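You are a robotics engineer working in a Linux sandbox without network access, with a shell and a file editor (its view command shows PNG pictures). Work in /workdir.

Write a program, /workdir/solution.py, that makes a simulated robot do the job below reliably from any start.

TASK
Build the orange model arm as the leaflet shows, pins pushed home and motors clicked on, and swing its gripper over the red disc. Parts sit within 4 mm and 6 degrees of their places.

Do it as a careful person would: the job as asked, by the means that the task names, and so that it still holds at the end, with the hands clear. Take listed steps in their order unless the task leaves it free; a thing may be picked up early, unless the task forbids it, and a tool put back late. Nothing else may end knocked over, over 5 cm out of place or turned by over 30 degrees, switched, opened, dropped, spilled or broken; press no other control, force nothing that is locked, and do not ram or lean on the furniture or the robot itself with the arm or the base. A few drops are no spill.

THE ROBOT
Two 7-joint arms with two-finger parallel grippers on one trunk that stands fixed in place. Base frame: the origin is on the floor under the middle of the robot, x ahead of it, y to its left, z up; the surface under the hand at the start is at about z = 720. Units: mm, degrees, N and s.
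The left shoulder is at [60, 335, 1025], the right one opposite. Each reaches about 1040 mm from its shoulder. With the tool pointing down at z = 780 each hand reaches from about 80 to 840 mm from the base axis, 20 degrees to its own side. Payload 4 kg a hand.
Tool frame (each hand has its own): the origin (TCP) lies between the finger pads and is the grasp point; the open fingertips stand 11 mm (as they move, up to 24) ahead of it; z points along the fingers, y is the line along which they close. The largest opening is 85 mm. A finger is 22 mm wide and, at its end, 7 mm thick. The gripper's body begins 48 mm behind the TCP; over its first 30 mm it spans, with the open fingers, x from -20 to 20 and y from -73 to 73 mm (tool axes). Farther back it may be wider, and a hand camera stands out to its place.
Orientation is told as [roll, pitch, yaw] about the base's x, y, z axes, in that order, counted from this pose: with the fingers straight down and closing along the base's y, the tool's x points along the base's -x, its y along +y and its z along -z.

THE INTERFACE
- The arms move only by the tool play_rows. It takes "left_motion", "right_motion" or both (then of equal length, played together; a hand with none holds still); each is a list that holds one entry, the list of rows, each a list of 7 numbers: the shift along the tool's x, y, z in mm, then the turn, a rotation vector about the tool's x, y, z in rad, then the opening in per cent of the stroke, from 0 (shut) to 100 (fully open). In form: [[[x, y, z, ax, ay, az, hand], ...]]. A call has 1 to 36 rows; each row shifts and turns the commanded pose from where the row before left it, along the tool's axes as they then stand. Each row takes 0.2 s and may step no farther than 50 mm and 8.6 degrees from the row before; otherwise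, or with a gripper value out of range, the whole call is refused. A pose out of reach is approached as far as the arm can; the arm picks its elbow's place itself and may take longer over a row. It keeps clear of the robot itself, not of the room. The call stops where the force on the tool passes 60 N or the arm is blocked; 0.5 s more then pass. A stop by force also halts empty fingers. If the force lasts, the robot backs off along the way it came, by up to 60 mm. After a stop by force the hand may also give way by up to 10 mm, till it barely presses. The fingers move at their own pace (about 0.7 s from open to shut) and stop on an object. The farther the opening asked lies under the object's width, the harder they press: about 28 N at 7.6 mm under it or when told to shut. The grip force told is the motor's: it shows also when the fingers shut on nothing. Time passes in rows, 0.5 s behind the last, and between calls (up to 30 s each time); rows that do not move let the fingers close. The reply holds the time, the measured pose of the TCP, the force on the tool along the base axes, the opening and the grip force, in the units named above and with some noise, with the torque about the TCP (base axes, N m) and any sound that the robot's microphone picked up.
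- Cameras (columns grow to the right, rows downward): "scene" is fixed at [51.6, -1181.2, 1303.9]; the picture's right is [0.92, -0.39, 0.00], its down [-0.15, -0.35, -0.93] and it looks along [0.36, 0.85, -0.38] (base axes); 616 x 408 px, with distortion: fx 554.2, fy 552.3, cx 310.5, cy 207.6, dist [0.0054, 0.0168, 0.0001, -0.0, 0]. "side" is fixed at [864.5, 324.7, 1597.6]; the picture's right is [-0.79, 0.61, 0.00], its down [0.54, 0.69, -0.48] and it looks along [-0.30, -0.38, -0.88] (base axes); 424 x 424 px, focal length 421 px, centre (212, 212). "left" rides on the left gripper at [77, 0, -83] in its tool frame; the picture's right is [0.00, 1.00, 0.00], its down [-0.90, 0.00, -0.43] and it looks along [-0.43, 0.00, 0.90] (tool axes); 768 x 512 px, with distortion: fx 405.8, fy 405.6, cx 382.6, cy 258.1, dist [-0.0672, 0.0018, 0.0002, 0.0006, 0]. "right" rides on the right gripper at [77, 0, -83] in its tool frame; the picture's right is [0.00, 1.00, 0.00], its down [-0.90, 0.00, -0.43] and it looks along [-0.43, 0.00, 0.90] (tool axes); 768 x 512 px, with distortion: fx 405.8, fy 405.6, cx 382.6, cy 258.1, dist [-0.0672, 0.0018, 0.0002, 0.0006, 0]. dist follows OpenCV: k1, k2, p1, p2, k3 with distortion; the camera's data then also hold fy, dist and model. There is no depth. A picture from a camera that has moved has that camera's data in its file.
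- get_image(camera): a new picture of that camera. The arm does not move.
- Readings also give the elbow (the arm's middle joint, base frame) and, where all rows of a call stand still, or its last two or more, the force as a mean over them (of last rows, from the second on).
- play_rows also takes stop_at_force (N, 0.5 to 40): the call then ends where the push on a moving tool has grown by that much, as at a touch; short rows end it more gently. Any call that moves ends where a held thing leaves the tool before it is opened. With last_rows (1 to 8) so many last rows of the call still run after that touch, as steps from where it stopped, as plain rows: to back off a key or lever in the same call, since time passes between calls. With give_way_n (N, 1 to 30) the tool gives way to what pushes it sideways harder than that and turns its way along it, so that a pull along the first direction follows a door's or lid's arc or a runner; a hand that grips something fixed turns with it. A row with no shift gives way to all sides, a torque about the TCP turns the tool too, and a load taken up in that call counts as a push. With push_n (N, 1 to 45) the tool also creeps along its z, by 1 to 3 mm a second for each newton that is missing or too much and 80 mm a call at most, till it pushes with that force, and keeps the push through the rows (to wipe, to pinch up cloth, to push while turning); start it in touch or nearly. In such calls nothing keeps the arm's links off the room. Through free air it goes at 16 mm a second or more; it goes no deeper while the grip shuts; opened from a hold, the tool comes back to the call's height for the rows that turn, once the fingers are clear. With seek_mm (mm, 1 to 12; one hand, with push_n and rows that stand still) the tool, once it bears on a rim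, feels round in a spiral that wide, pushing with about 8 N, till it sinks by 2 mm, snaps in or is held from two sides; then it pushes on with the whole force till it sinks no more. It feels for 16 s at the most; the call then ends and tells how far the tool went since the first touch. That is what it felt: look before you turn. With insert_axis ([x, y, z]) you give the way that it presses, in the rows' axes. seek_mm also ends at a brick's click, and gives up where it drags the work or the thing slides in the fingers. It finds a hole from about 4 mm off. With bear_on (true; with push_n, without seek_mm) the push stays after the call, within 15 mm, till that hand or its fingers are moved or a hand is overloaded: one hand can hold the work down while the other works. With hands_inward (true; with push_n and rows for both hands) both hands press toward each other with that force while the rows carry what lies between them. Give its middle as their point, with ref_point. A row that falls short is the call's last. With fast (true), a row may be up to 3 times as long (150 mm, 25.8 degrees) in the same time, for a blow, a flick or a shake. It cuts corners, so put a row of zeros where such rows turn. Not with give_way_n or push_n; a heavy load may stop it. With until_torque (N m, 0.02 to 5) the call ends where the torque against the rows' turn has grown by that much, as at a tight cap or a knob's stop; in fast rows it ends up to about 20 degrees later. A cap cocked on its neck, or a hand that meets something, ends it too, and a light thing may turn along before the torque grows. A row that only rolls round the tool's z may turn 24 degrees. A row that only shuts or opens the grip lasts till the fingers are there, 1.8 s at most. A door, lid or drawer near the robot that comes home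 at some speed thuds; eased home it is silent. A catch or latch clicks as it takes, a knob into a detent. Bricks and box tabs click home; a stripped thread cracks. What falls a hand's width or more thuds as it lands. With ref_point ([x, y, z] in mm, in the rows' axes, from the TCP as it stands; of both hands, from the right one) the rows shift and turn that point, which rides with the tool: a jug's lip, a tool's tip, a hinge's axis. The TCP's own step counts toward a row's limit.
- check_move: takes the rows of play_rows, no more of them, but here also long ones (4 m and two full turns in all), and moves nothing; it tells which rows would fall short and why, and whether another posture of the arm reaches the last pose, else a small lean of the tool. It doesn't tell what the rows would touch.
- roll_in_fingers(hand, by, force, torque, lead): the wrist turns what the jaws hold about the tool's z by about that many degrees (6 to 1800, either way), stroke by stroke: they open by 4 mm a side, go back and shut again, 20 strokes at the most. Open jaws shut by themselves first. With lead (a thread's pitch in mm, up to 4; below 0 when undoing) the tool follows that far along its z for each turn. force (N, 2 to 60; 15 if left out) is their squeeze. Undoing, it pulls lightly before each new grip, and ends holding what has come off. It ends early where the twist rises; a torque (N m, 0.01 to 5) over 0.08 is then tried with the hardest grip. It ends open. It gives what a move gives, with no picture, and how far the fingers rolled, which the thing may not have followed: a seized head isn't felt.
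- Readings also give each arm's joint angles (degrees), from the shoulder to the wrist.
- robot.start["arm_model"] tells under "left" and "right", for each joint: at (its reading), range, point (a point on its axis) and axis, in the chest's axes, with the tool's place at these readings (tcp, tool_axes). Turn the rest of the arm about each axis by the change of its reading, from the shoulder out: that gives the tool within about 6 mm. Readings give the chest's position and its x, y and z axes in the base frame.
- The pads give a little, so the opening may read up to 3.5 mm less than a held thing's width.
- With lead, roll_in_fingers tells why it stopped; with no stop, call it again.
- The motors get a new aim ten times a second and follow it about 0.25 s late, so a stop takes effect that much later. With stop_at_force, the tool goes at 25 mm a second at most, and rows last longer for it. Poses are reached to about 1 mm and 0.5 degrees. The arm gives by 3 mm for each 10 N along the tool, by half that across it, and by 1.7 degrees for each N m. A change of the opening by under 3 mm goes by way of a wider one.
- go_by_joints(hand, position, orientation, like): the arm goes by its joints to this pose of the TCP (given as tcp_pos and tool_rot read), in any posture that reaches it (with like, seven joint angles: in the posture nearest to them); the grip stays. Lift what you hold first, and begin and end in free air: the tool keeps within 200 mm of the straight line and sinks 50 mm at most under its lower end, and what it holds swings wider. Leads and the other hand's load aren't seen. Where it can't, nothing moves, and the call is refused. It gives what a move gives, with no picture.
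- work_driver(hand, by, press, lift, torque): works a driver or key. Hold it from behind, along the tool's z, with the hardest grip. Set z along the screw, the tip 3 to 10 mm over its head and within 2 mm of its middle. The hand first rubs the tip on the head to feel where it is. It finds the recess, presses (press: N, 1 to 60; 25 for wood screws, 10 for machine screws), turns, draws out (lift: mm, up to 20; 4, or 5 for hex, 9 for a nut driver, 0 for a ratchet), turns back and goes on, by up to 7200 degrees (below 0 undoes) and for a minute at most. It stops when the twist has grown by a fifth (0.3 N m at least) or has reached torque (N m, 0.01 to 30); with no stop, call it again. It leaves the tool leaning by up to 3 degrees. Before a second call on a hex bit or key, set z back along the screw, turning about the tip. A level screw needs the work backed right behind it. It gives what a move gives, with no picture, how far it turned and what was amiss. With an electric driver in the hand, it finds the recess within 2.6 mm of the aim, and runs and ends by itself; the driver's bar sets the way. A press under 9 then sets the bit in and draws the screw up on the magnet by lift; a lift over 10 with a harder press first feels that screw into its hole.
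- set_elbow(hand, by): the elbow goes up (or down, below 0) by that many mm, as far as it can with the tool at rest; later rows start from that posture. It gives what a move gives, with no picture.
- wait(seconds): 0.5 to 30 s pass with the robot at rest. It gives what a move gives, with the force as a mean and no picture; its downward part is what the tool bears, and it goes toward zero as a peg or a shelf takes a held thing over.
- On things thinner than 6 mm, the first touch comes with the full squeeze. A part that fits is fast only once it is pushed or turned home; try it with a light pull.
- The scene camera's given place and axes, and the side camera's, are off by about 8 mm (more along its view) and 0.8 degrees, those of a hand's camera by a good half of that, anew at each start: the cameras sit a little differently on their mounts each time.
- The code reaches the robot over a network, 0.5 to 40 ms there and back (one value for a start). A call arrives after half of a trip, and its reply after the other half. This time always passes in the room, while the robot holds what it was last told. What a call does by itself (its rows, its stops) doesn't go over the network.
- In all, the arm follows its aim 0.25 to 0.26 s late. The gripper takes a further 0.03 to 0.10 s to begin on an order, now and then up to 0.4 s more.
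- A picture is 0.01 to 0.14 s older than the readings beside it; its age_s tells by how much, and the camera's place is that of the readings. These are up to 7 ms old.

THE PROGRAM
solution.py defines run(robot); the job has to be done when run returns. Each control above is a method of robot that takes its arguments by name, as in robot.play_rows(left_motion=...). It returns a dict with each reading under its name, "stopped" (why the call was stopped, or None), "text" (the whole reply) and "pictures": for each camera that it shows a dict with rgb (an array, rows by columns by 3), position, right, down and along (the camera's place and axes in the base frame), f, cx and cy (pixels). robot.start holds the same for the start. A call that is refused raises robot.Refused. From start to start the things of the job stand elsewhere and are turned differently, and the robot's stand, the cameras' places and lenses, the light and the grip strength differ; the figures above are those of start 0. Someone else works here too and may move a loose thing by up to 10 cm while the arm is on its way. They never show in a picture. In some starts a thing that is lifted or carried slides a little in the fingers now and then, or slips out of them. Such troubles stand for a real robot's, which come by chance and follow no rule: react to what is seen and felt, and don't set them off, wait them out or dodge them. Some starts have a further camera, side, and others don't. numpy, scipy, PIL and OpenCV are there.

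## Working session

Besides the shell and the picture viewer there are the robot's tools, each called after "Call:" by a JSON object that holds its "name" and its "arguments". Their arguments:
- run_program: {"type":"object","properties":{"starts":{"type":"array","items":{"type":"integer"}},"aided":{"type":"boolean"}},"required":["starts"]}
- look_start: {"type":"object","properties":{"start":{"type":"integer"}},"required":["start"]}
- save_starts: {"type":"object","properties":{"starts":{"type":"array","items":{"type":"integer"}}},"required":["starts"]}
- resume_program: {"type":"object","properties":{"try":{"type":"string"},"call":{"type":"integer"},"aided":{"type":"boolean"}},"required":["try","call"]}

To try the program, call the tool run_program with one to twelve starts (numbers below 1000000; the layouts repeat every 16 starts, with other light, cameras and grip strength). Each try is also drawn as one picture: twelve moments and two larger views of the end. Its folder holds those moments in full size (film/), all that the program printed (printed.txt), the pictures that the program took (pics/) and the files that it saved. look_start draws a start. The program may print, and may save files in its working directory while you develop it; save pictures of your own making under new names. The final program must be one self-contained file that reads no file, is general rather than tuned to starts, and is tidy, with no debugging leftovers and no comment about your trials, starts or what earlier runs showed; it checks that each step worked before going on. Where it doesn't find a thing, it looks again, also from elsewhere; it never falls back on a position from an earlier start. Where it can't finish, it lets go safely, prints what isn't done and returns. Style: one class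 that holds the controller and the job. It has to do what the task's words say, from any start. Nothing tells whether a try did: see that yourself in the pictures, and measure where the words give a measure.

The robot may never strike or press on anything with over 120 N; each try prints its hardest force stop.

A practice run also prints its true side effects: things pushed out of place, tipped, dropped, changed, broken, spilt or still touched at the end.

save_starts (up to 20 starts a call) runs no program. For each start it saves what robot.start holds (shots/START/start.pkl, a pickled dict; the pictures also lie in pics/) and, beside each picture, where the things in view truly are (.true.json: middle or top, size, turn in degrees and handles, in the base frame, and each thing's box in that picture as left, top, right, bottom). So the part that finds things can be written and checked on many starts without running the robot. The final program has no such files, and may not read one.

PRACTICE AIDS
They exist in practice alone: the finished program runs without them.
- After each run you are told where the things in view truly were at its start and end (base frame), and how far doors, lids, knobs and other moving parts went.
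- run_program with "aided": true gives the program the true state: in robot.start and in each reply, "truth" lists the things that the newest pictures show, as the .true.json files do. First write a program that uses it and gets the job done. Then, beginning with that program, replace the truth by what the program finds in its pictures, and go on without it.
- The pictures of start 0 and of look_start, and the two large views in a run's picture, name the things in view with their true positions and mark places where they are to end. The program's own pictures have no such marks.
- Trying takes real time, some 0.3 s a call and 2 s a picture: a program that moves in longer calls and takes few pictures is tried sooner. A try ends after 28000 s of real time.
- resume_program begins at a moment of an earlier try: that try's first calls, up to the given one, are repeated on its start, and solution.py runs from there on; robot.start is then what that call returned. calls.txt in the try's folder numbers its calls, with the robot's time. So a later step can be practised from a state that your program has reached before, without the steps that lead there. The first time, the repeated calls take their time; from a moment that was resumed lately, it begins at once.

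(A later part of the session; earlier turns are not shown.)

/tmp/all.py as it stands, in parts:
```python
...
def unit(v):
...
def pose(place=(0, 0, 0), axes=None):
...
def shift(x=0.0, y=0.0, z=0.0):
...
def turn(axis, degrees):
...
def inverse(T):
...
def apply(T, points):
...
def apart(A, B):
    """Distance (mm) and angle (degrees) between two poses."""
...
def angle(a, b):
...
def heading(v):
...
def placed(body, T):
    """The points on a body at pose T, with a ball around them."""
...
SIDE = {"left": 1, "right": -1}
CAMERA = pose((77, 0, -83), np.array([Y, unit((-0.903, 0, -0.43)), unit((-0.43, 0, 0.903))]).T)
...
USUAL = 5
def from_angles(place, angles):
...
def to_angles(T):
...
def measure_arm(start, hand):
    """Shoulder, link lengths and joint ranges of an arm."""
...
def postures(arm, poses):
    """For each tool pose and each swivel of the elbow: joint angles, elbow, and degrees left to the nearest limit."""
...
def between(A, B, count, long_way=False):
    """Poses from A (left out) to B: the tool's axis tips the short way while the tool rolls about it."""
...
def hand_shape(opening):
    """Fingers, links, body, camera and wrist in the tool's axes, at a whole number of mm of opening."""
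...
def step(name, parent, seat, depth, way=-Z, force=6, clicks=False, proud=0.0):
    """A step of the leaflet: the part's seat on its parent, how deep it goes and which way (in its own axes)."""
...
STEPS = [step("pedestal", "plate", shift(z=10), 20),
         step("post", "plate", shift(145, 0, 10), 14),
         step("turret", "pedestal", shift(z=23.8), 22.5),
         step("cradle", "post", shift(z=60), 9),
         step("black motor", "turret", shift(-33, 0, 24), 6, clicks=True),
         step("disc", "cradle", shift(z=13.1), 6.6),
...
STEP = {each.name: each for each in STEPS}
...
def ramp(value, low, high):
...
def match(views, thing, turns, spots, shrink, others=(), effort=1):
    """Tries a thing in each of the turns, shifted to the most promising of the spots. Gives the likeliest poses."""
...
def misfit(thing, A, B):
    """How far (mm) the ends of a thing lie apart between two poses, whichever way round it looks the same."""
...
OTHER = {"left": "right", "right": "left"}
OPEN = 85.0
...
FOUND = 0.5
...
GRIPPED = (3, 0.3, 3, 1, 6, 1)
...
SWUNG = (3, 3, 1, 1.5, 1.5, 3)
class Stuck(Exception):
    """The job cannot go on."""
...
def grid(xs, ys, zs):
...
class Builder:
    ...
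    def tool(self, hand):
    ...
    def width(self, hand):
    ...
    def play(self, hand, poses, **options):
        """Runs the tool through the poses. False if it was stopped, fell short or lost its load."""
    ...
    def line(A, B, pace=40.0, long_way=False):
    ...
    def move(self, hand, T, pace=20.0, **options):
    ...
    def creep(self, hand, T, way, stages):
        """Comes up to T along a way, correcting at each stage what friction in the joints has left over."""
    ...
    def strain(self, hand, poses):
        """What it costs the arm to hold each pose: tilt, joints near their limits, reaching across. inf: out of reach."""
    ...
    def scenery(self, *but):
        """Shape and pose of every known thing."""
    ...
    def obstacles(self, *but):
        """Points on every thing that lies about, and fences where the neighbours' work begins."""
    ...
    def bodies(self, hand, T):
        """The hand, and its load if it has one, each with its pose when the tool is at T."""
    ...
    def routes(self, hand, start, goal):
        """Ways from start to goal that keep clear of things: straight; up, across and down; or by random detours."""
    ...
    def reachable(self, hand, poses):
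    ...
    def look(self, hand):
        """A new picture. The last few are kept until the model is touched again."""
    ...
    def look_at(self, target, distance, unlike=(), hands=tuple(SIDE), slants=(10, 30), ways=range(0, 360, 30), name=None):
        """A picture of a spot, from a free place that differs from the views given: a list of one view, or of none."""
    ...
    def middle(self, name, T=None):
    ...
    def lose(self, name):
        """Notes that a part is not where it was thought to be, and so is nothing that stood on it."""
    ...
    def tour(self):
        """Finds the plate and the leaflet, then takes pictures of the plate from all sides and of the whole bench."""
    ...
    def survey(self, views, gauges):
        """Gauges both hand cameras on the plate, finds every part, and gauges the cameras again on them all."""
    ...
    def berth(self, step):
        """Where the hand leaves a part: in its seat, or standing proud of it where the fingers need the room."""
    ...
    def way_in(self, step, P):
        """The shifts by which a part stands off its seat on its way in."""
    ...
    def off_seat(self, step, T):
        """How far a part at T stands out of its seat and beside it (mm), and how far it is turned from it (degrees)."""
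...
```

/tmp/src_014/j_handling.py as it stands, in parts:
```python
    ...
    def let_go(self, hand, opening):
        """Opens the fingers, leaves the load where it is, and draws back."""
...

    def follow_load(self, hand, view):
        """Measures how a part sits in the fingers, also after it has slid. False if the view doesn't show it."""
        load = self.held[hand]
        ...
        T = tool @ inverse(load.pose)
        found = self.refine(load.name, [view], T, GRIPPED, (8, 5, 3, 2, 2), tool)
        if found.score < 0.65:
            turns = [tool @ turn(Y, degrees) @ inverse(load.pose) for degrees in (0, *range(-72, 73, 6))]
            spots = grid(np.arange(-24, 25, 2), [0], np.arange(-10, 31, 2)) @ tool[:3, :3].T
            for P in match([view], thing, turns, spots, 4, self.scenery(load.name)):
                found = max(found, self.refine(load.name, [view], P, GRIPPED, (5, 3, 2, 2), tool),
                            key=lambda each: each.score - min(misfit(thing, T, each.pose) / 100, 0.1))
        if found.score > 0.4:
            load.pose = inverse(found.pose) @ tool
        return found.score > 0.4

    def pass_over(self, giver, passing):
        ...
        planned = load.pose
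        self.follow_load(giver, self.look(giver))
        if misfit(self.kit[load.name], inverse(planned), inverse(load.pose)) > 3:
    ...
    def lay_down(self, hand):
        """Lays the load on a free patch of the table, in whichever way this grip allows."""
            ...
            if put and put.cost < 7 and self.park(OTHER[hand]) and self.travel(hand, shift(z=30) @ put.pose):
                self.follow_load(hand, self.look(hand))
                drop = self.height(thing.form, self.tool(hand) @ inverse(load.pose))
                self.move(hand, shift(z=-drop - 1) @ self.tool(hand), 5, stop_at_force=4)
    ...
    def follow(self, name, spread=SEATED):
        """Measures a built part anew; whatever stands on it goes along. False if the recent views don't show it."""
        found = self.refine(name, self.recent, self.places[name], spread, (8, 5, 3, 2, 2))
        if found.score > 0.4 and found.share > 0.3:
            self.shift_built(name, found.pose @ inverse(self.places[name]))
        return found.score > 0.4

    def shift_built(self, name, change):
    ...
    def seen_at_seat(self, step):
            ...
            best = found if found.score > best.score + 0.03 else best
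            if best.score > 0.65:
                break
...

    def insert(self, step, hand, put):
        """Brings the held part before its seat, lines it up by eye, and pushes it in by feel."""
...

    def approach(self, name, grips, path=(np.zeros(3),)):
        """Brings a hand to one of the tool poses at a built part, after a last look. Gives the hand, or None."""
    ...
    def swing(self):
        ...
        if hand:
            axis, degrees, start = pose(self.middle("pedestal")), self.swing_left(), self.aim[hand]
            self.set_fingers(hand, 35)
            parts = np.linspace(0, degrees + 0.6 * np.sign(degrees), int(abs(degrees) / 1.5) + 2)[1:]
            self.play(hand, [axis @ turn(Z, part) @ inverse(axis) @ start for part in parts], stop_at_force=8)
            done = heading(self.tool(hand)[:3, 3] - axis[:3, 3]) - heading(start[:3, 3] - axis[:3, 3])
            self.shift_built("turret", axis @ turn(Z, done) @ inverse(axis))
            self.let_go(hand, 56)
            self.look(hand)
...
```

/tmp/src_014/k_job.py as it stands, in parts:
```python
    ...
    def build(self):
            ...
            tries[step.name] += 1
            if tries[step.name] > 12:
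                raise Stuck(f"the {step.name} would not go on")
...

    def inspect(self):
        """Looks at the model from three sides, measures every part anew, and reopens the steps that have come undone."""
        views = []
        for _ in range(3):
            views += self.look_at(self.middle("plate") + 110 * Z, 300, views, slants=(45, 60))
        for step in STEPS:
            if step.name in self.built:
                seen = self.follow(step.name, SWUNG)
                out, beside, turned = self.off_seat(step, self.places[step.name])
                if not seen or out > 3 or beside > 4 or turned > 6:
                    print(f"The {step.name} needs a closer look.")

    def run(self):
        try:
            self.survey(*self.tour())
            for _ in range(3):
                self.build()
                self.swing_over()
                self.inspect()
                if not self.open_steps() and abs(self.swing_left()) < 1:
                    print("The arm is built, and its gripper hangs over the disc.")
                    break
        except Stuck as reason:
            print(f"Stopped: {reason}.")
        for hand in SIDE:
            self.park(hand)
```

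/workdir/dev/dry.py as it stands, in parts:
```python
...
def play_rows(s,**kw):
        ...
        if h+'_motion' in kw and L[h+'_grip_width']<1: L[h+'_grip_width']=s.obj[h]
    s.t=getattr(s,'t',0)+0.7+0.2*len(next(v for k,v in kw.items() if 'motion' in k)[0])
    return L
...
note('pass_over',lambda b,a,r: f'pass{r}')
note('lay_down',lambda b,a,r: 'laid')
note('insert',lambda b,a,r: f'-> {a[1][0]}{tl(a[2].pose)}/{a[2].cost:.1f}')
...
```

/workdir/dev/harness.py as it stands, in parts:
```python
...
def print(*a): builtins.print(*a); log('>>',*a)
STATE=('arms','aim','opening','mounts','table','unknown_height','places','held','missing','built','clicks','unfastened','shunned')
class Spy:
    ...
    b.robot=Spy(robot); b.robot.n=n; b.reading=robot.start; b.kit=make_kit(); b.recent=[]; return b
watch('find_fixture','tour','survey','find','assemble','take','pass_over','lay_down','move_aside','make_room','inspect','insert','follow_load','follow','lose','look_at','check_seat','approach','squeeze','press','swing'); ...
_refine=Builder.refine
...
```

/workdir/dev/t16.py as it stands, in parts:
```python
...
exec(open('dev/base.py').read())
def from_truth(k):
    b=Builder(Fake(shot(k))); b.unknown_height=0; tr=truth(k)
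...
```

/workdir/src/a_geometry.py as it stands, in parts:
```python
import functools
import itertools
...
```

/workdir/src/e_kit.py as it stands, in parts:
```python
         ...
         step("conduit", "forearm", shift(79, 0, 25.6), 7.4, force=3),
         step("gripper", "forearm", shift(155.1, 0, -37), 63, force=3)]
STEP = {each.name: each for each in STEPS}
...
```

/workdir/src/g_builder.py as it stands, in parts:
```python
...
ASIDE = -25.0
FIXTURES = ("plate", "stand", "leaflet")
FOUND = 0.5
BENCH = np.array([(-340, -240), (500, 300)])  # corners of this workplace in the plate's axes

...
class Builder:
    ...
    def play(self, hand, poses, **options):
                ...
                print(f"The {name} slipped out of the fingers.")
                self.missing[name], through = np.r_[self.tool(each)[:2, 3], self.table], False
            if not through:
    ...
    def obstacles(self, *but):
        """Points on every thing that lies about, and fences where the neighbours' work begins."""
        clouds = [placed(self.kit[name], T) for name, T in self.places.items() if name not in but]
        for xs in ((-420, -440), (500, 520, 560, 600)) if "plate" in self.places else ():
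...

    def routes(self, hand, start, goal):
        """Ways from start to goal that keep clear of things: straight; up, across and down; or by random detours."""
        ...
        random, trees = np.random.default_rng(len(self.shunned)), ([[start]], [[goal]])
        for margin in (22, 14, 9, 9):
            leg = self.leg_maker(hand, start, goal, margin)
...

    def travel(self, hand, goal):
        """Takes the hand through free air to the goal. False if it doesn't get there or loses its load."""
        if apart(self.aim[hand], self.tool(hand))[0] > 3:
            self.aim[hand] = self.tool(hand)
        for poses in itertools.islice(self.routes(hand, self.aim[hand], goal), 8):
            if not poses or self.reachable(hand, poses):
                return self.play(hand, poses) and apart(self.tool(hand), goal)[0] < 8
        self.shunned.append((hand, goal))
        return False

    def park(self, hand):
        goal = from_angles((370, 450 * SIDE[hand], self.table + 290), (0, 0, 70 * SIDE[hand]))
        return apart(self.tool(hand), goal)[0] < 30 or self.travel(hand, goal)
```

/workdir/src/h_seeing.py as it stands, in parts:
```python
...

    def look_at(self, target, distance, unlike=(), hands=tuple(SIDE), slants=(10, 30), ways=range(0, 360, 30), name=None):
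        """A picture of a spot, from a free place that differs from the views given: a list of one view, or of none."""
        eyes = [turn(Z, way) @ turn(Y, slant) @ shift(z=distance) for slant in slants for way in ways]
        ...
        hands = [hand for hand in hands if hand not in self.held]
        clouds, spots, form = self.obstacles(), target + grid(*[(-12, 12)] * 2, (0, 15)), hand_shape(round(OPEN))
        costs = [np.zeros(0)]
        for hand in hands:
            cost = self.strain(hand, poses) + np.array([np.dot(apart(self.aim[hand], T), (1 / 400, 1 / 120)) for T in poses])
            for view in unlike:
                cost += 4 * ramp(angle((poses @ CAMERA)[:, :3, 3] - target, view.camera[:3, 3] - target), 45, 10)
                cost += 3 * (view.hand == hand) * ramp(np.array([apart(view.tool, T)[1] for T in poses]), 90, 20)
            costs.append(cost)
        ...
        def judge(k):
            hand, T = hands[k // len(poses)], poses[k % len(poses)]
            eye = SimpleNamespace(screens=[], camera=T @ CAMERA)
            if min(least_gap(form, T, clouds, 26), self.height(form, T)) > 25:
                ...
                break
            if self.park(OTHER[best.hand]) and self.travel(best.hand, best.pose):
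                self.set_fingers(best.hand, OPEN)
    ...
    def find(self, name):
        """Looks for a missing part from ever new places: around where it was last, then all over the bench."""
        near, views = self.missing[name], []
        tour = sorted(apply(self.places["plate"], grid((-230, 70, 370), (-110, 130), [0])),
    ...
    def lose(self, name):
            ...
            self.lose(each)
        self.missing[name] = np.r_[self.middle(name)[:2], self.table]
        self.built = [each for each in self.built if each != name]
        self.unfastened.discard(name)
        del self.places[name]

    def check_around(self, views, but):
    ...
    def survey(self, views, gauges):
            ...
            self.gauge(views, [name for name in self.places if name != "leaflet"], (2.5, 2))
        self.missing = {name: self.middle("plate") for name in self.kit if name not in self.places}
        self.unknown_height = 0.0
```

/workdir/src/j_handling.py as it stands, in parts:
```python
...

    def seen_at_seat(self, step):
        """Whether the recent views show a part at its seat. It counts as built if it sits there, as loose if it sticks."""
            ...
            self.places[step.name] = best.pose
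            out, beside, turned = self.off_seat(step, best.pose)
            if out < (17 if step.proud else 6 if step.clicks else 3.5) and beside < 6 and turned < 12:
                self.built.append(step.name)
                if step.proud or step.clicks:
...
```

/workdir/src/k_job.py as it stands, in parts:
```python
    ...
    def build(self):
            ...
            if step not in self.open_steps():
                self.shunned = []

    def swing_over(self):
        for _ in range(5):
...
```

```bash
cd /workdir && cat > /tmp/e1.py <<'E'
exec(open('/workdir/dev/sub.py').read())
# ---- posture
sub('g','''    def travel(self, hand, goal):
        """Takes the hand through free air to the goal. False if it doesn't get there or loses its load."""
        if apart(self.aim[hand], self.tool(hand))[0] > 3:
            self.aim[hand] = self.tool(hand)
        for poses in itertools.islice(self.routes(hand, self.aim[hand], goal), 8):
            if not poses or self.reachable(hand, poses):
                return self.play(hand, poses) and apart(self.tool(hand), goal)[0] < 8
        self.shunned.append((hand, goal))
        return False

    def park(self, hand):
        goal = from_angles((370, 450 * SIDE[hand], self.table + 290), (0, 0, 70 * SIDE[hand]))
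        return apart(self.tool(hand), goal)[0] < 30 or self.travel(hand, goal)
''','''    def route(self, hand, goal, detours=True):
        """The first of the routes to the goal that the arm can follow from its present posture, or None."""
        if apart(self.aim[hand], self.tool(hand))[0] > 3:
            self.aim[hand] = self.tool(hand)
        return next((poses for poses in itertools.islice(self.routes(hand, self.aim[hand], goal, detours), 8)
                     if not poses or self.reachable(hand, poses)), None)

    def home(self, hand, height=290):
        return from_angles((370, 450 * SIDE[hand], self.table + height), (0, 0, 70 * SIDE[hand]))

    def unwind(self, hand):
        """Brings an arm whose wrist has flipped over back into its usual posture, high above the bench. True if it did."""
        arm, start, goal = self.arms[hand], self.tool(hand), self.home(hand, 400)
        if abs(postures(arm, start).joints[0] - self.reading[hand + "_joint angles"]).max(1).min() < 70:
            return False
        for height, part, turned in itertools.product((400, 340), (1, 0.6, 0.3, 0), (start, *between(start, goal, 3))):
            T = pose(start[:3, 3] + part * (goal[:3, 3] - start[:3, 3]), turned[:3, :3])
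            T[2, 3] = self.table + height + 60 * (1 - part)
            poses = self.route(hand, T, detours=False)
            if poses is not None and self.play(hand, poses):
                with contextlib.suppress(self.robot.Refused):
                    self.reading = self.robot.go_by_joints(
                        hand=hand, position=goal[:3, 3].tolist(), orientation=to_angles(goal).tolist(),
                        like=postures(arm, goal).joints[0, USUAL].tolist())
                    self.aim[hand] = self.tool(hand)
                    return True
        return False

    def travel(self, hand, goal):
        """Takes the hand through free air to the goal. False if it doesn't get there or loses its load."""
        loaded = hand in self.held
        if not loaded:
            self.unwind(hand)
        poses = self.route(hand, goal)
        if poses is None and loaded and self.unwind(hand):
            poses = self.route(hand, goal)
        if poses is None:
            self.shunned.append((hand, goal))
            return False
        return self.play(hand, poses) and apart(self.tool(hand), goal)[0] < 8 and loaded == (hand in self.held)

    def park(self, hand):
        return apart(self.tool(hand), self.home(hand))[0] < 30 or self.travel(hand, self.home(hand))
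''')
sub('g','def routes(self, hand, start, goal):','def routes(self, hand, start, goal, detours):')
sub('g','for margin in (22, 14, 9, 9):','for margin in (22, 14, 9, 9) if detours else ():')
sub('a','import functools','import contextlib\nimport functools')
# ---- ghosts of missing parts
sub('g','''                self.missing[name], through = np.r_[self.tool(each)[:2, 3], self.table], False''',
'''                self.missing[name], through = shift(*self.tool(each)[:2, 3], self.table) @ self.kit[name].rests[0], False''')
sub('g','''        """Points on every thing that lies about, and fences where the neighbours' work begins."""
        clouds = [placed(self.kit[name], T) for name, T in self.places.items() if name not in but]''',
'''        """Points on every thing, a missing one where it was last, and fences where the neighbours' work begins."""
        clouds = [placed(self.kit[name], T) for name, T in {**self.places, **self.missing}.items() if name not in but]''')
sub('h','''        near, views = self.missing[name], []''','''        near, views = np.r_[self.middle(name, self.missing[name])[:2], self.table], []''')
sub('h','''        self.missing[name] = np.r_[self.middle(name)[:2], self.table]
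        self.built = [each for each in self.built if each != name]
        self.unfastened.discard(name)
        del self.places[name]
''','''        self.missing[name] = self.places.pop(name)
        self.built = [each for each in self.built if each != name]
        self.unfastened.discard(name)
''')
sub('h','''        self.missing = {name: self.middle("plate") for name in self.kit if name not in self.places}''',
'''        self.missing = {name: pose(self.middle("plate")) for name in self.kit if name not in self.places}''')
# ---- looking on
sub('h','''    def look_at(self, target, distance, unlike=(), hands=tuple(SIDE), slants=(10, 30), ways=range(0, 360, 30), name=None):
        """A picture of a spot, from a free place that differs from the views given: a list of one view, or of none."""''',
'''    def look_at(self, target, distance, unlike=(), hands=tuple(SIDE), slants=(10, 30), ways=range(0, 360, 30), name=None,
                along=None):
        """A picture of a spot, from a free place that differs from the views given: a list of one view, or of none.

        name: the thing at the spot. along: a line that the camera should look along.
        """''')
sub('h','''        clouds, spots, form = self.obstacles(), target + grid(*[(-12, 12)] * 2, (0, 15)), hand_shape(round(OPEN))
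        costs = [np.zeros(0)]
        for hand in hands:
            cost = self.strain(hand, poses) + np.array([np.dot(apart(self.aim[hand], T), (1 / 400, 1 / 120)) for T in poses])
            for view in unlike:
                cost += 4 * ramp(angle((poses @ CAMERA)[:, :3, 3] - target, view.camera[:3, 3] - target), 45, 10)
''','''        spots, form = target + grid(*[(-12, 12)] * 2, (0, 15)), hand_shape(round(OPEN))
        clouds = self.obstacles() + [placed(body, T) for hand in self.held for body, T in self.bodies(hand, self.tool(hand))]
        screens = [(hand_shape(round(self.width(hand))), self.tool(hand), 1.5) for hand in self.held]
        costs, sights = [np.zeros(0)], unit((poses @ CAMERA)[:, :3, 3] - target)
        for hand in hands:
            cost = self.strain(hand, poses) + np.array([np.dot(apart(self.aim[hand], T), (1 / 400, 1 / 120)) for T in poses])
            if along is not None:
                cost += 8 * (1 - abs(sights @ along))
            for view in unlike:
                cost += 4 * ramp(angle(sights, view.camera[:3, 3] - target), 45, 10)
''')
sub('h','eye = SimpleNamespace(screens=[], camera=T @ CAMERA)','eye = SimpleNamespace(screens=screens, camera=T @ CAMERA)')
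sub('h','''            if self.park(OTHER[best.hand]) and self.travel(best.hand, best.pose):''',
'''            if (OTHER[best.hand] in self.held or self.park(OTHER[best.hand])) and self.travel(best.hand, best.pose):''')
sub('j','''    def follow_load(self, hand, view):
        """Measures how a part sits in the fingers, also after it has slid. False if the view doesn't show it."""''',
'''    def follow_load(self, hand, views):
        """Measures how a part sits in the fingers, also after it has slid. Gives how well the views show it."""''')
sub('j','found = self.refine(load.name, [view], T, GRIPPED, (8, 5, 3, 2, 2), tool)','found = self.refine(load.name, views, T, GRIPPED, (8, 5, 3, 2, 2), tool)')
sub('j','for P in match([view], thing, turns, spots, 4, self.scenery(load.name)):','for P in match(views, thing, turns, spots, 4, self.scenery(load.name)):')
sub('j','self.refine(load.name, [view], P, GRIPPED, (5, 3, 2, 2), tool)','self.refine(load.name, views, P, GRIPPED, (5, 3, 2, 2), tool)')
sub('j','''        if found.score > 0.4:
            load.pose = inverse(found.pose) @ tool
        return found.score > 0.4
''','''        if found.score > SEEN:
            load.pose = inverse(found.pose) @ tool
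        return found.score
''')
sub('j','self.follow_load(giver, self.look(giver))','self.follow_load(giver, [self.look(giver)])')
sub('j','''                self.follow_load(hand, self.look(hand))
                drop''','''                self.follow_load(hand, [self.look(hand)])
                drop''')
sub('g','FOUND = 0.5\n','SEEN, FOUND, SURE = 0.4, 0.5, 0.65  # how well the pictures bear out a pose\n')
sub('j','if found.score < 0.65:\n            turns','if found.score < SURE:\n            turns')
sub('j','if best.score > 0.65:','if best.score > SURE:')
sub('j','''        """Measures a built part anew; whatever stands on it goes along. False if the recent views don't show it."""
        found = self.refine(name, self.recent, self.places[name], spread, (8, 5, 3, 2, 2))
        if found.score > 0.4 and found.share > 0.3:
            self.shift_built(name, found.pose @ inverse(self.places[name]))
        return found.score > 0.4
''','''        """Measures a built part anew; whatever stands on it goes along. Gives how well the recent views show it."""
        thing, T = self.kit[name], self.places[name]
        found = self.refine(name, self.recent, T, spread, (8, 5, 3, 2, 2))
        if found.score < SURE and found.share > 0.2 and name in SWINGING:
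            turns = [self.swung(degrees) @ T for degrees in (0, *np.arange(-30, 31, 1.5))]
            for P in match(self.recent[-3:], thing, turns, grid((-3, 0, 3), (-3, 0, 3), [0]), 2)[:2]:
                found = max(found, self.refine(name, self.recent, P, spread),
                            key=lambda each: each.score - min(misfit(thing, T, each.pose) / 100, 0.1))
        if found.score > SEEN and found.share > 0.3:
            self.shift_built(name, found.pose @ inverse(T))
        return found.score * (found.share > 0.3)

    def swung(self, degrees):
        """The change of pose by a swing about the pedestal."""
        axis = pose(self.middle("pedestal"))
        return axis @ turn(Z, degrees) @ inverse(axis)
''')
sub('g','FIXTURES = ("plate", "stand", "leaflet")\n','FIXTURES = ("plate", "stand", "leaflet")\nSWINGING = ("turret", "lower arm", "forearm")\n')
# ---- insertion
s=open('/workdir/src/j_handling.py').read()
a=s.index('    def insert(self'); b=s.index('    def approach(self')
s=s[:a]+'''    def line_up(self, step, hand):
        """Measures the load and its seat, with the other hand looking on where one view isn't enough. False if unseen."""
        def measure():
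            return self.follow_load(hand, views), 1.0 if step.parent == "plate" else self.follow(step.parent)

        views = [self.look(hand)]
        scores = (0, 0) if step.depth > 25 or self.misses[step.name] else measure()
        if min(scores) < FOUND:
            lowest = apply(self.berth(step), self.kit[step.name].form.middle + step.way * self.kit[step.name].form.reach)
            views += self.look_at(lowest + self.way_in(step, self.berth(step))[-2], 230, slants=(45, 60, 75),
                                  name=step.name, along=self.tool(hand)[:3, 1])
            if not self.park(OTHER[hand]) or hand not in self.held:
                return False
            scores = measure()
        if scores[0] < SEEN:
            self.lay_down(hand)
        elif scores[1] < SEEN:
            self.misses[step.name] += 1
            if self.misses[step.name] > 3:
                self.lose(step.parent)
        return min(scores) >= SEEN

    def push_in(self, step, hand, T, way):
        """Pushes the load along the way to tool pose T, yielding to what rubs it sideways. Gives the mm it stays short."""
        def short():
            return (T[:3, 3] - self.tool(hand)[:3, 3]) @ way

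        def busy():
            return hand in self.held and (short() > 2.5 or step.clicks and self.clicks == clicks)

        clicks, end, left = self.clicks, shift(*(way * (0 if step.proud else 1.5))) @ T, np.inf
        self.move(hand, end, 4, stop_at_force=step.force)
        while busy() and short() < left - 1.5:
            left, self.reading = short(), self.robot.wait(seconds=0.5)
            felt = np.array(self.reading[hand + "_mean force"])
            aside = felt - (felt @ way) * way
            nudge = shift(*(1.5 * unit(aside) * (np.linalg.norm(aside) > 0.6)))
            start, end = nudge @ self.aim[hand], nudge @ end
            self.play(hand, [start] + self.line(start, end, 2.5), stop_at_force=step.force)
        if busy() and step.force > 3:
            self.play(hand, [self.aim[hand]] * 3, push_n=14 if step.clicks else 8, seek_mm=4,
                      insert_axis=[float(v) for v in way @ self.aim[hand][:3, :3]])
        return short()

    def insert(self, step, hand, put):
        """Brings the held part before its seat, lines it up by eye, and pushes it in by feel."""
        load, hover = self.held[hand], shift(*self.way_in(step, self.berth(step))[-1]) @ put.pose
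        if not (self.park(OTHER[hand]) and self.travel(hand, hover) and self.line_up(step, hand)):
            return
        P, misses = self.berth(step), self.misses[step.name]
        T, way = P @ put.twin @ load.pose, P[:3, :3] @ step.way
        if sum(apart(T, put.pose)) > 10:
            return
        if misses > 1:
            T = shift(*(P @ turn(Z, 135 * misses))[:3, 0] * 1.5) @ T
        clicks, self.recent = self.clicks, []
        self.creep(hand, shift(*(-way * (step.depth + 2))) @ T, way, (8, 3))
        short = self.push_in(step, hand, T, way) if hand in self.held else np.inf
        if hand not in self.held or short > max(2.5, 0.55 * step.depth - 2):
            self.misses[step.name] += 1
            self.move(hand, shift(*(-way * max(step.depth + 20 - short, 15))) @ self.aim[hand], 6)
            return
        self.let_go(hand, put.opening)
        self.look(hand)
        self.check_seat(step)
        if step.clicks and self.clicks > clicks:
            self.unfastened.discard(step.name)

'''+s[b:]
open('/workdir/src/j_handling.py','w').write(s)
sub('g','''        self.shunned = []
''','''        self.shunned = []
        self.misses = dict.fromkeys(STEP, 0)
''')
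sub('j','''            axis, degrees, start = pose(self.middle("pedestal")), self.swing_left(), self.aim[hand]''','''            axis, degrees, start = self.middle("pedestal"), self.swing_left(), self.aim[hand]''')
sub('j','''            self.play(hand, [axis @ turn(Z, part) @ inverse(axis) @ start for part in parts], stop_at_force=8)
            done = heading(self.tool(hand)[:3, 3] - axis[:3, 3]) - heading(start[:3, 3] - axis[:3, 3])
            self.shift_built("turret", axis @ turn(Z, done) @ inverse(axis))
''','''            self.play(hand, [self.swung(part) @ start for part in parts], stop_at_force=8)
            self.shift_built("turret", self.swung(heading(self.tool(hand)[:3, 3] - axis) - heading(start[:3, 3] - axis)))
''')
sub('e','shift(155.1, 0, -37)','shift(155.6, 0, -37)')
sub('/workdir/dev/harness.py',"'unfastened','shunned')","'unfastened','shunned','misses')")
sub('/workdir/dev/harness.py',"'squeeze','press','swing')","'squeeze','press','swing','line_up','push_in')")
E
python3 /tmp/e1.py; grep -n "mean force" runs/014_start4/log.txt | head -2; python3 - <<'E'
import pickle,glob
P=pickle.load(open('/workdir/runs/014_start4/v488r.pkl','rb')); print(P['last'].keys()); print(P['last']['text'])
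E
```

```text
dict_keys(['stopped', 'text', 'time', 'left_tcp_pos', 'left_tool_rot', 'left_force', 'left_mean force', 'left_moment', 'left_grip_width', 'left_gripper_force', 'left_joint angles', 'left_elbow', 'right_tcp_pos', 'right_tool_rot', 'right_force', 'right_mean force', 'right_moment', 'right_grip_width', 'right_gripper_force', 'right_joint angles', 'right_elbow', "right joints allow a turn about the tool's z of", 'chest position', 'chest axes'])
time: 877.1
left_tcp_pos: [368.4, 448.4, 1008.1]
left_tool_rot: [0.0, -0.2, 70.0]
left_force: [-0.1, 0.4, 0.4]
left_mean force: [0.14, -0.04, 0.17]
left_moment: [-0.01, 0.04, 0.01]
left_grip_width: 46.1
left_gripper_force: 0.1
left_joint angles: [-76.7, 49.2, -107.0, 106.5, 46.6, 91.6, 73.2]
left_elbow: [118.9, 636.8, 1304.2]
right_tcp_pos: [459.6, -76.3, 1001.6]
right_tool_rot: [21.5, -14.4, -27.6]
right_force: [0.2, 0.4, 1.0]
right_mean force: [0.07, -0.21, 0.14]
right_moment: [0.02, 0.02, -0.02]
right_grip_width: 85.3
right_gripper_force: 0.0
right_joint angles: [23.5, 9.8, -11.1, 110.7, 6.4, 34.1, 116.7]
right_elbow: [126.0, -305.2, 1437.4]
right joints allow a turn about the tool's z of: [360.0, -110.0]
chest position: [-0.1, 0.0, 1024.9]
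chest axes: [[1.0, 0.0, 0.0], [0.0, 1.0, 0.0], [0.0, 0.0, 1.0]]
```

```bash
cd /workdir && cat > /tmp/e2.py <<'E'
exec(open('/workdir/dev/sub.py').read())
sub('j','''            left, self.reading = short(), self.robot.wait(seconds=0.5)
            felt = np.array(self.reading[hand + "_mean force"])
''','''            left = short()
            self.play(hand, [self.aim[hand]] * 2)
            felt = np.array(self.reading.get(hand + "_mean force", self.reading[hand + "_force"]))
''')
sub('j','''            out, beside, turned = self.off_seat(step, best.pose)
            if out < (17 if step.proud else 6 if step.clicks else 3.5) and beside < 6 and turned < 12:
''','''            if self.sits(step, 17 if step.proud else 6 if step.clicks else 3.5):
''')
sub('j','''    def seen_at_seat(self, step):''','''    def sits(self, step, slack):
        """Whether a part is in its seat, standing out of it by less than the slack."""
        out, beside, turned = self.off_seat(step, self.places[step.name])
        return out < slack and beside < 6 and turned < 12

    def seen_at_seat(self, step):''')
s=open('/workdir/src/k_job.py').read()
a=s.index('    def inspect(self')
s=s[:a]+'''    def inspect(self):
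        """Looks at the model from three sides, measures every part anew, and reopens the steps that have come undone."""
        views = []
        for _ in range(3):
            views += self.look_at(self.middle("plate") + 110 * Z, 300, views, slants=(45, 60))
        doubts = [step for step in STEPS if self.follow(step.name, SWUNG) < SEEN or not self.sits(step, 3)]
        for step in doubts:
            if all(each.parent != step.name for each in STEPS):
                self.built.remove(step.name)
                self.check_seat(step)

    def let_go_safely(self, hand):
        """Lays the load on a free patch, or else sets it down where it is."""
        with contextlib.suppress(Stuck):
            self.lay_down(hand)
        if hand in self.held:
            self.move(hand, shift(z=self.table - self.tool(hand)[2, 3]) @ self.aim[hand], 5, stop_at_force=4)
            self.let_go(hand, min(OPEN, self.width(hand) + 12))

    def work(self):
        self.survey(*self.tour())
        for _ in range(4):
            self.build()
            self.swing_over()
            self.inspect()
            if not self.open_steps() and abs(self.swing_left()) < 1.2:
                return
        raise Stuck("the model does not pass its last check")

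    def run(self):
        try:
            self.work()
            print("The arm is built, and its gripper hangs over the disc.")
        except (Stuck, self.robot.Refused) as reason:
            print(f"Stopped: {reason}.")
            print("Not done:", *(f"the {step.name};" for step in self.open_steps()), "the swing over the disc.")
        with contextlib.suppress(self.robot.Refused):
            for hand in list(self.held):
                self.let_go_safely(hand)
            for hand in SIDE:
                self.park(hand)
'''
s=s.replace('tries[step.name] > 12','tries[step.name] > 18')
open('/workdir/src/k_job.py','w').write(s)
E
python3 /tmp/e2.py; cat >> dev/base.py <<'E'
E
sed -i 's/^def from_truth/def from_truth/' dev/t16.py; cat dev/t16.py | head -40
```

```text
# offline planner test from truth
exec(open('dev/base.py').read())
def from_truth(k):
    b=Builder(Fake(shot(k))); b.unknown_height=0; tr=truth(k)
    pins=[t['centre'] for t in tr if t['name']=='joint pin']
    sy=round((np.mean(pins,0)[1]-170)/10)*10; sx=round((np.mean(pins,0)[0]-90)/25)*25
    P=b.places['plate']=pose((sx,sy,720))@turn(Z,-90); b.places['stand']=P@shift(-220,-15)
    b.places['shoulder pin'],b.places['elbow pin']=[b.places['stand']@r for r in RACK]
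    L=[t for t in tr if 'leaflet' in t['name']]
    b.places['leaflet']=pose((*L[0]['centre'][:2],720))@turn(Z,L[0]['yaw']+90)@shift(-96.5) if L else pose((sx+227,sy-100,720))
    mot=iter(('black motor','blue motor'))
    for t in tr:
        n=NAMES.get(t['name']) or (t['name']=='model motor' and next(mot))
        if not n: continue
        th=b.kit[n]
        if n=='lower arm': T=turn(Z,t['yaw'])@turn(X,90)
        else: T=turn(Z,t['yaw'])
        T=shift(*(np.array(t['centre'])-apply(T,th.form.middle)))@T
        if n!='lower arm' or t['centre'][2]<735: T[2,3]-=b.height(th.form,T)
        b.places[n]=T
    while not L and least_gap(b.kit['leaflet'].form,b.places['leaflet'],b.obstacles('leaflet')[:-2],15)<15: b.places['leaflet'][0,3]+=10
    return b
def show(s): return f"tilt {angle(s.pose[:3,2],-Z):.0f} yaw {to_angles(s.pose)[2]:.0f} open {s.opening-s.grip.width:.0f} c {s.cost:.1f}"
if __name__=='__main__':
  for k in map(int,sys.argv[1:]):
    b=from_truth(k); print('layout',k,b.places['plate'][:2,3],flush=True)
    for st in STEPS:
        t=time.time(); P=b.berth(st); path=b.way_in(st,P); blk=b.in_the_way(st)
        for n in blk: b.places[n]=b.free_spots(n,b.kit[n].rests[:1])[0]
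        p=b.plan(st.name,P,path)
        if p is None: print('   ',st.name,'NONE')
        elif hasattr(p,'meeting'):
            put=b.stances(OTHER[p.hand],st.name,P,[p.taken],path)[1](0)
            print('   ',st.name,'PASS',p.hand,f'{p.cost:.1f}',p.pick.grip.pose[:3,3].round(),show(p.pick),'|',p.taken.pose[:3,3].round(),show(put),'meet',p.meeting[:3,3].round(),[round(angle((p.meeting@g)[:3,2],-Z)) for g in(p.pick.grip.pose,p.taken.pose)],f'{time.time()-t:.1f}s',blk or '',flush=True)
        elif p.cost>3 or blk or time.time()-t>3:
            put=b.stances(p.hand,st.name,P,[p.pick.grip],path)[1](0)
            print('   ',st.name,p.hand,f'{p.cost:.1f}',p.pick.grip.pose[:3,3].round(),show(p.pick),'|',show(put),f'{time.time()-t:.1f}s',blk or '',flush=True)
        b.places[st.name]=b.seat(st); b.built.append(st.name)
```

```bash
cd /workdir && python3 - <<'E'
exec(open('/workdir/dev/sub.py').read())
sub('/workdir/dev/dry.py',"""    s.t=getattr(s,'t',0)""","""    for h in SIDE: L[h+'_joint angles']=postures(measure_arm(s.start,h),from_angles(L[h+'_tcp_pos'],L[h+'_tool_rot'])).joints[0,USUAL]
    s.t=getattr(s,'t',0)""")
sub('/workdir/dev/dry.py',"""note('lay_down'""","""note('look_at',lambda b,a,r: f'eye {r[0].hand[0]}{angle(r[0].camera[:3,2],-Z):.0f}/{angle(r[0].camera[:3,2],b.tool(OTHER[r[0].hand])[:3,1]):.0f}' if r else 'NO EYE')
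note('lay_down'""")
E
(python3 dev/dry.py 0 1 11 > /tmp/d1.txt 2>&1 &  python3 dev/dry.py 12 13 14 > /tmp/d2.txt 2>&1; wait); cat /tmp/d1.txt /tmp/d2.txt
```

```text
layout 0 [575.  10.] calls 262 sim 509 cpu 48:  | lower arm r44/4.9 passTrue eye r60/30 -> l0/0.5 | shoulder pin l40/4.4 -> l33/3.7 +shoulder pin r45 | forearm r0/0.0 eye l75/16 -> r0/1.5 | elbow pin l25/3.7 -> l0/2.2 +elbow pin r45 | gripper r0/0.8 eye l60/30 -> r0/0.1 +forearm r0 left -0.6
layout 1 [675. -40.] calls 277 sim 503 cpu 58:  | turret l45/5.7 passTrue -> r30/1.4 | lower arm l45/7.5 passTrue eye l60/150 -> r15/0.3 | shoulder pin l10/5.6 passTrue -> r21/2.5 +shoulder pin r45 | forearm r16/0.4 eye l75/164 -> r0/0.2 | elbow pin r25/4.5 -> r15/3.2 +elbow pin r45 | gripper r45/2.6 eye l75/16 -> r45/4.5 +forearm r0 left -0.6
layout 11 [625.  10.] calls 263 sim 521 cpu 44:  | lower arm l1/1.6 passTrue eye l60/142 -> r15/0.5 | shoulder pin l40/4.4 -> l33/3.7 +shoulder pin r45 | forearm r16/0.4 eye l75/164 -> r0/0.4 | elbow pin l25/3.7 -> l0/2.2 +elbow pin l45 | gripper r0/0.7 eye l60/150 -> r0/0.1 +forearm r0 left -0.6
layout 12 [625.  10.] calls 257 sim 472 cpu 49:  | lower arm r31/1.7 passTrue eye r60/142 -> l15/0.4 | shoulder pin l40/4.4 -> l33/3.7 +shoulder pin r45 | forearm r15/0.2 eye l75/16 -> r15/0.5 | elbow pin l25/3.7 -> l0/2.2 +elbow pin l45 | gripper l30/0.7 eye r60/142 -> l30/3.4 +forearm r0 left -0.6
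layout 13 [625.  10.] calls 263 sim 521 cpu 44:  | turret l30/1.4 -> l30/2.5 | lower arm l0/3.1 passTrue eye l60/142 -> r15/0.5 | shoulder pin l40/4.4 -> l33/3.7 +shoulder pin r45 | forearm r15/0.2 eye l75/164 -> r15/0.5 | elbow pin l25/3.7 -> l0/2.2 +elbow pin l45 | conduit l15/2.2 (detour 2s 40r) -> l15/0.6 | gripper r0/0.4 eye l60/150 -> r0/0.1 +forearm r0 left -0.6
layout 14 [625.  60.] calls 265 sim 545 cpu 37:  | lower arm l16/0.2 passTrue eye l60/150 -> r15/0.7 | shoulder pin l40/4.4 -> l21/3.6 +shoulder pin r45 | forearm r0/2.7 eye l75/16 -> r0/1.6 | elbow pin l25/3.6 -> l0/2.0 +elbow pin l45 | gripper r15/0.8 eye l75/16 -> r15/1.4 +forearm r15 left -0.6
```

```bash
cd /workdir && bash dev/mk.sh dev/x3.py && rm -rf /tmp/src_015 && cp -r src /tmp/src_015
```

```text
(no output)
```

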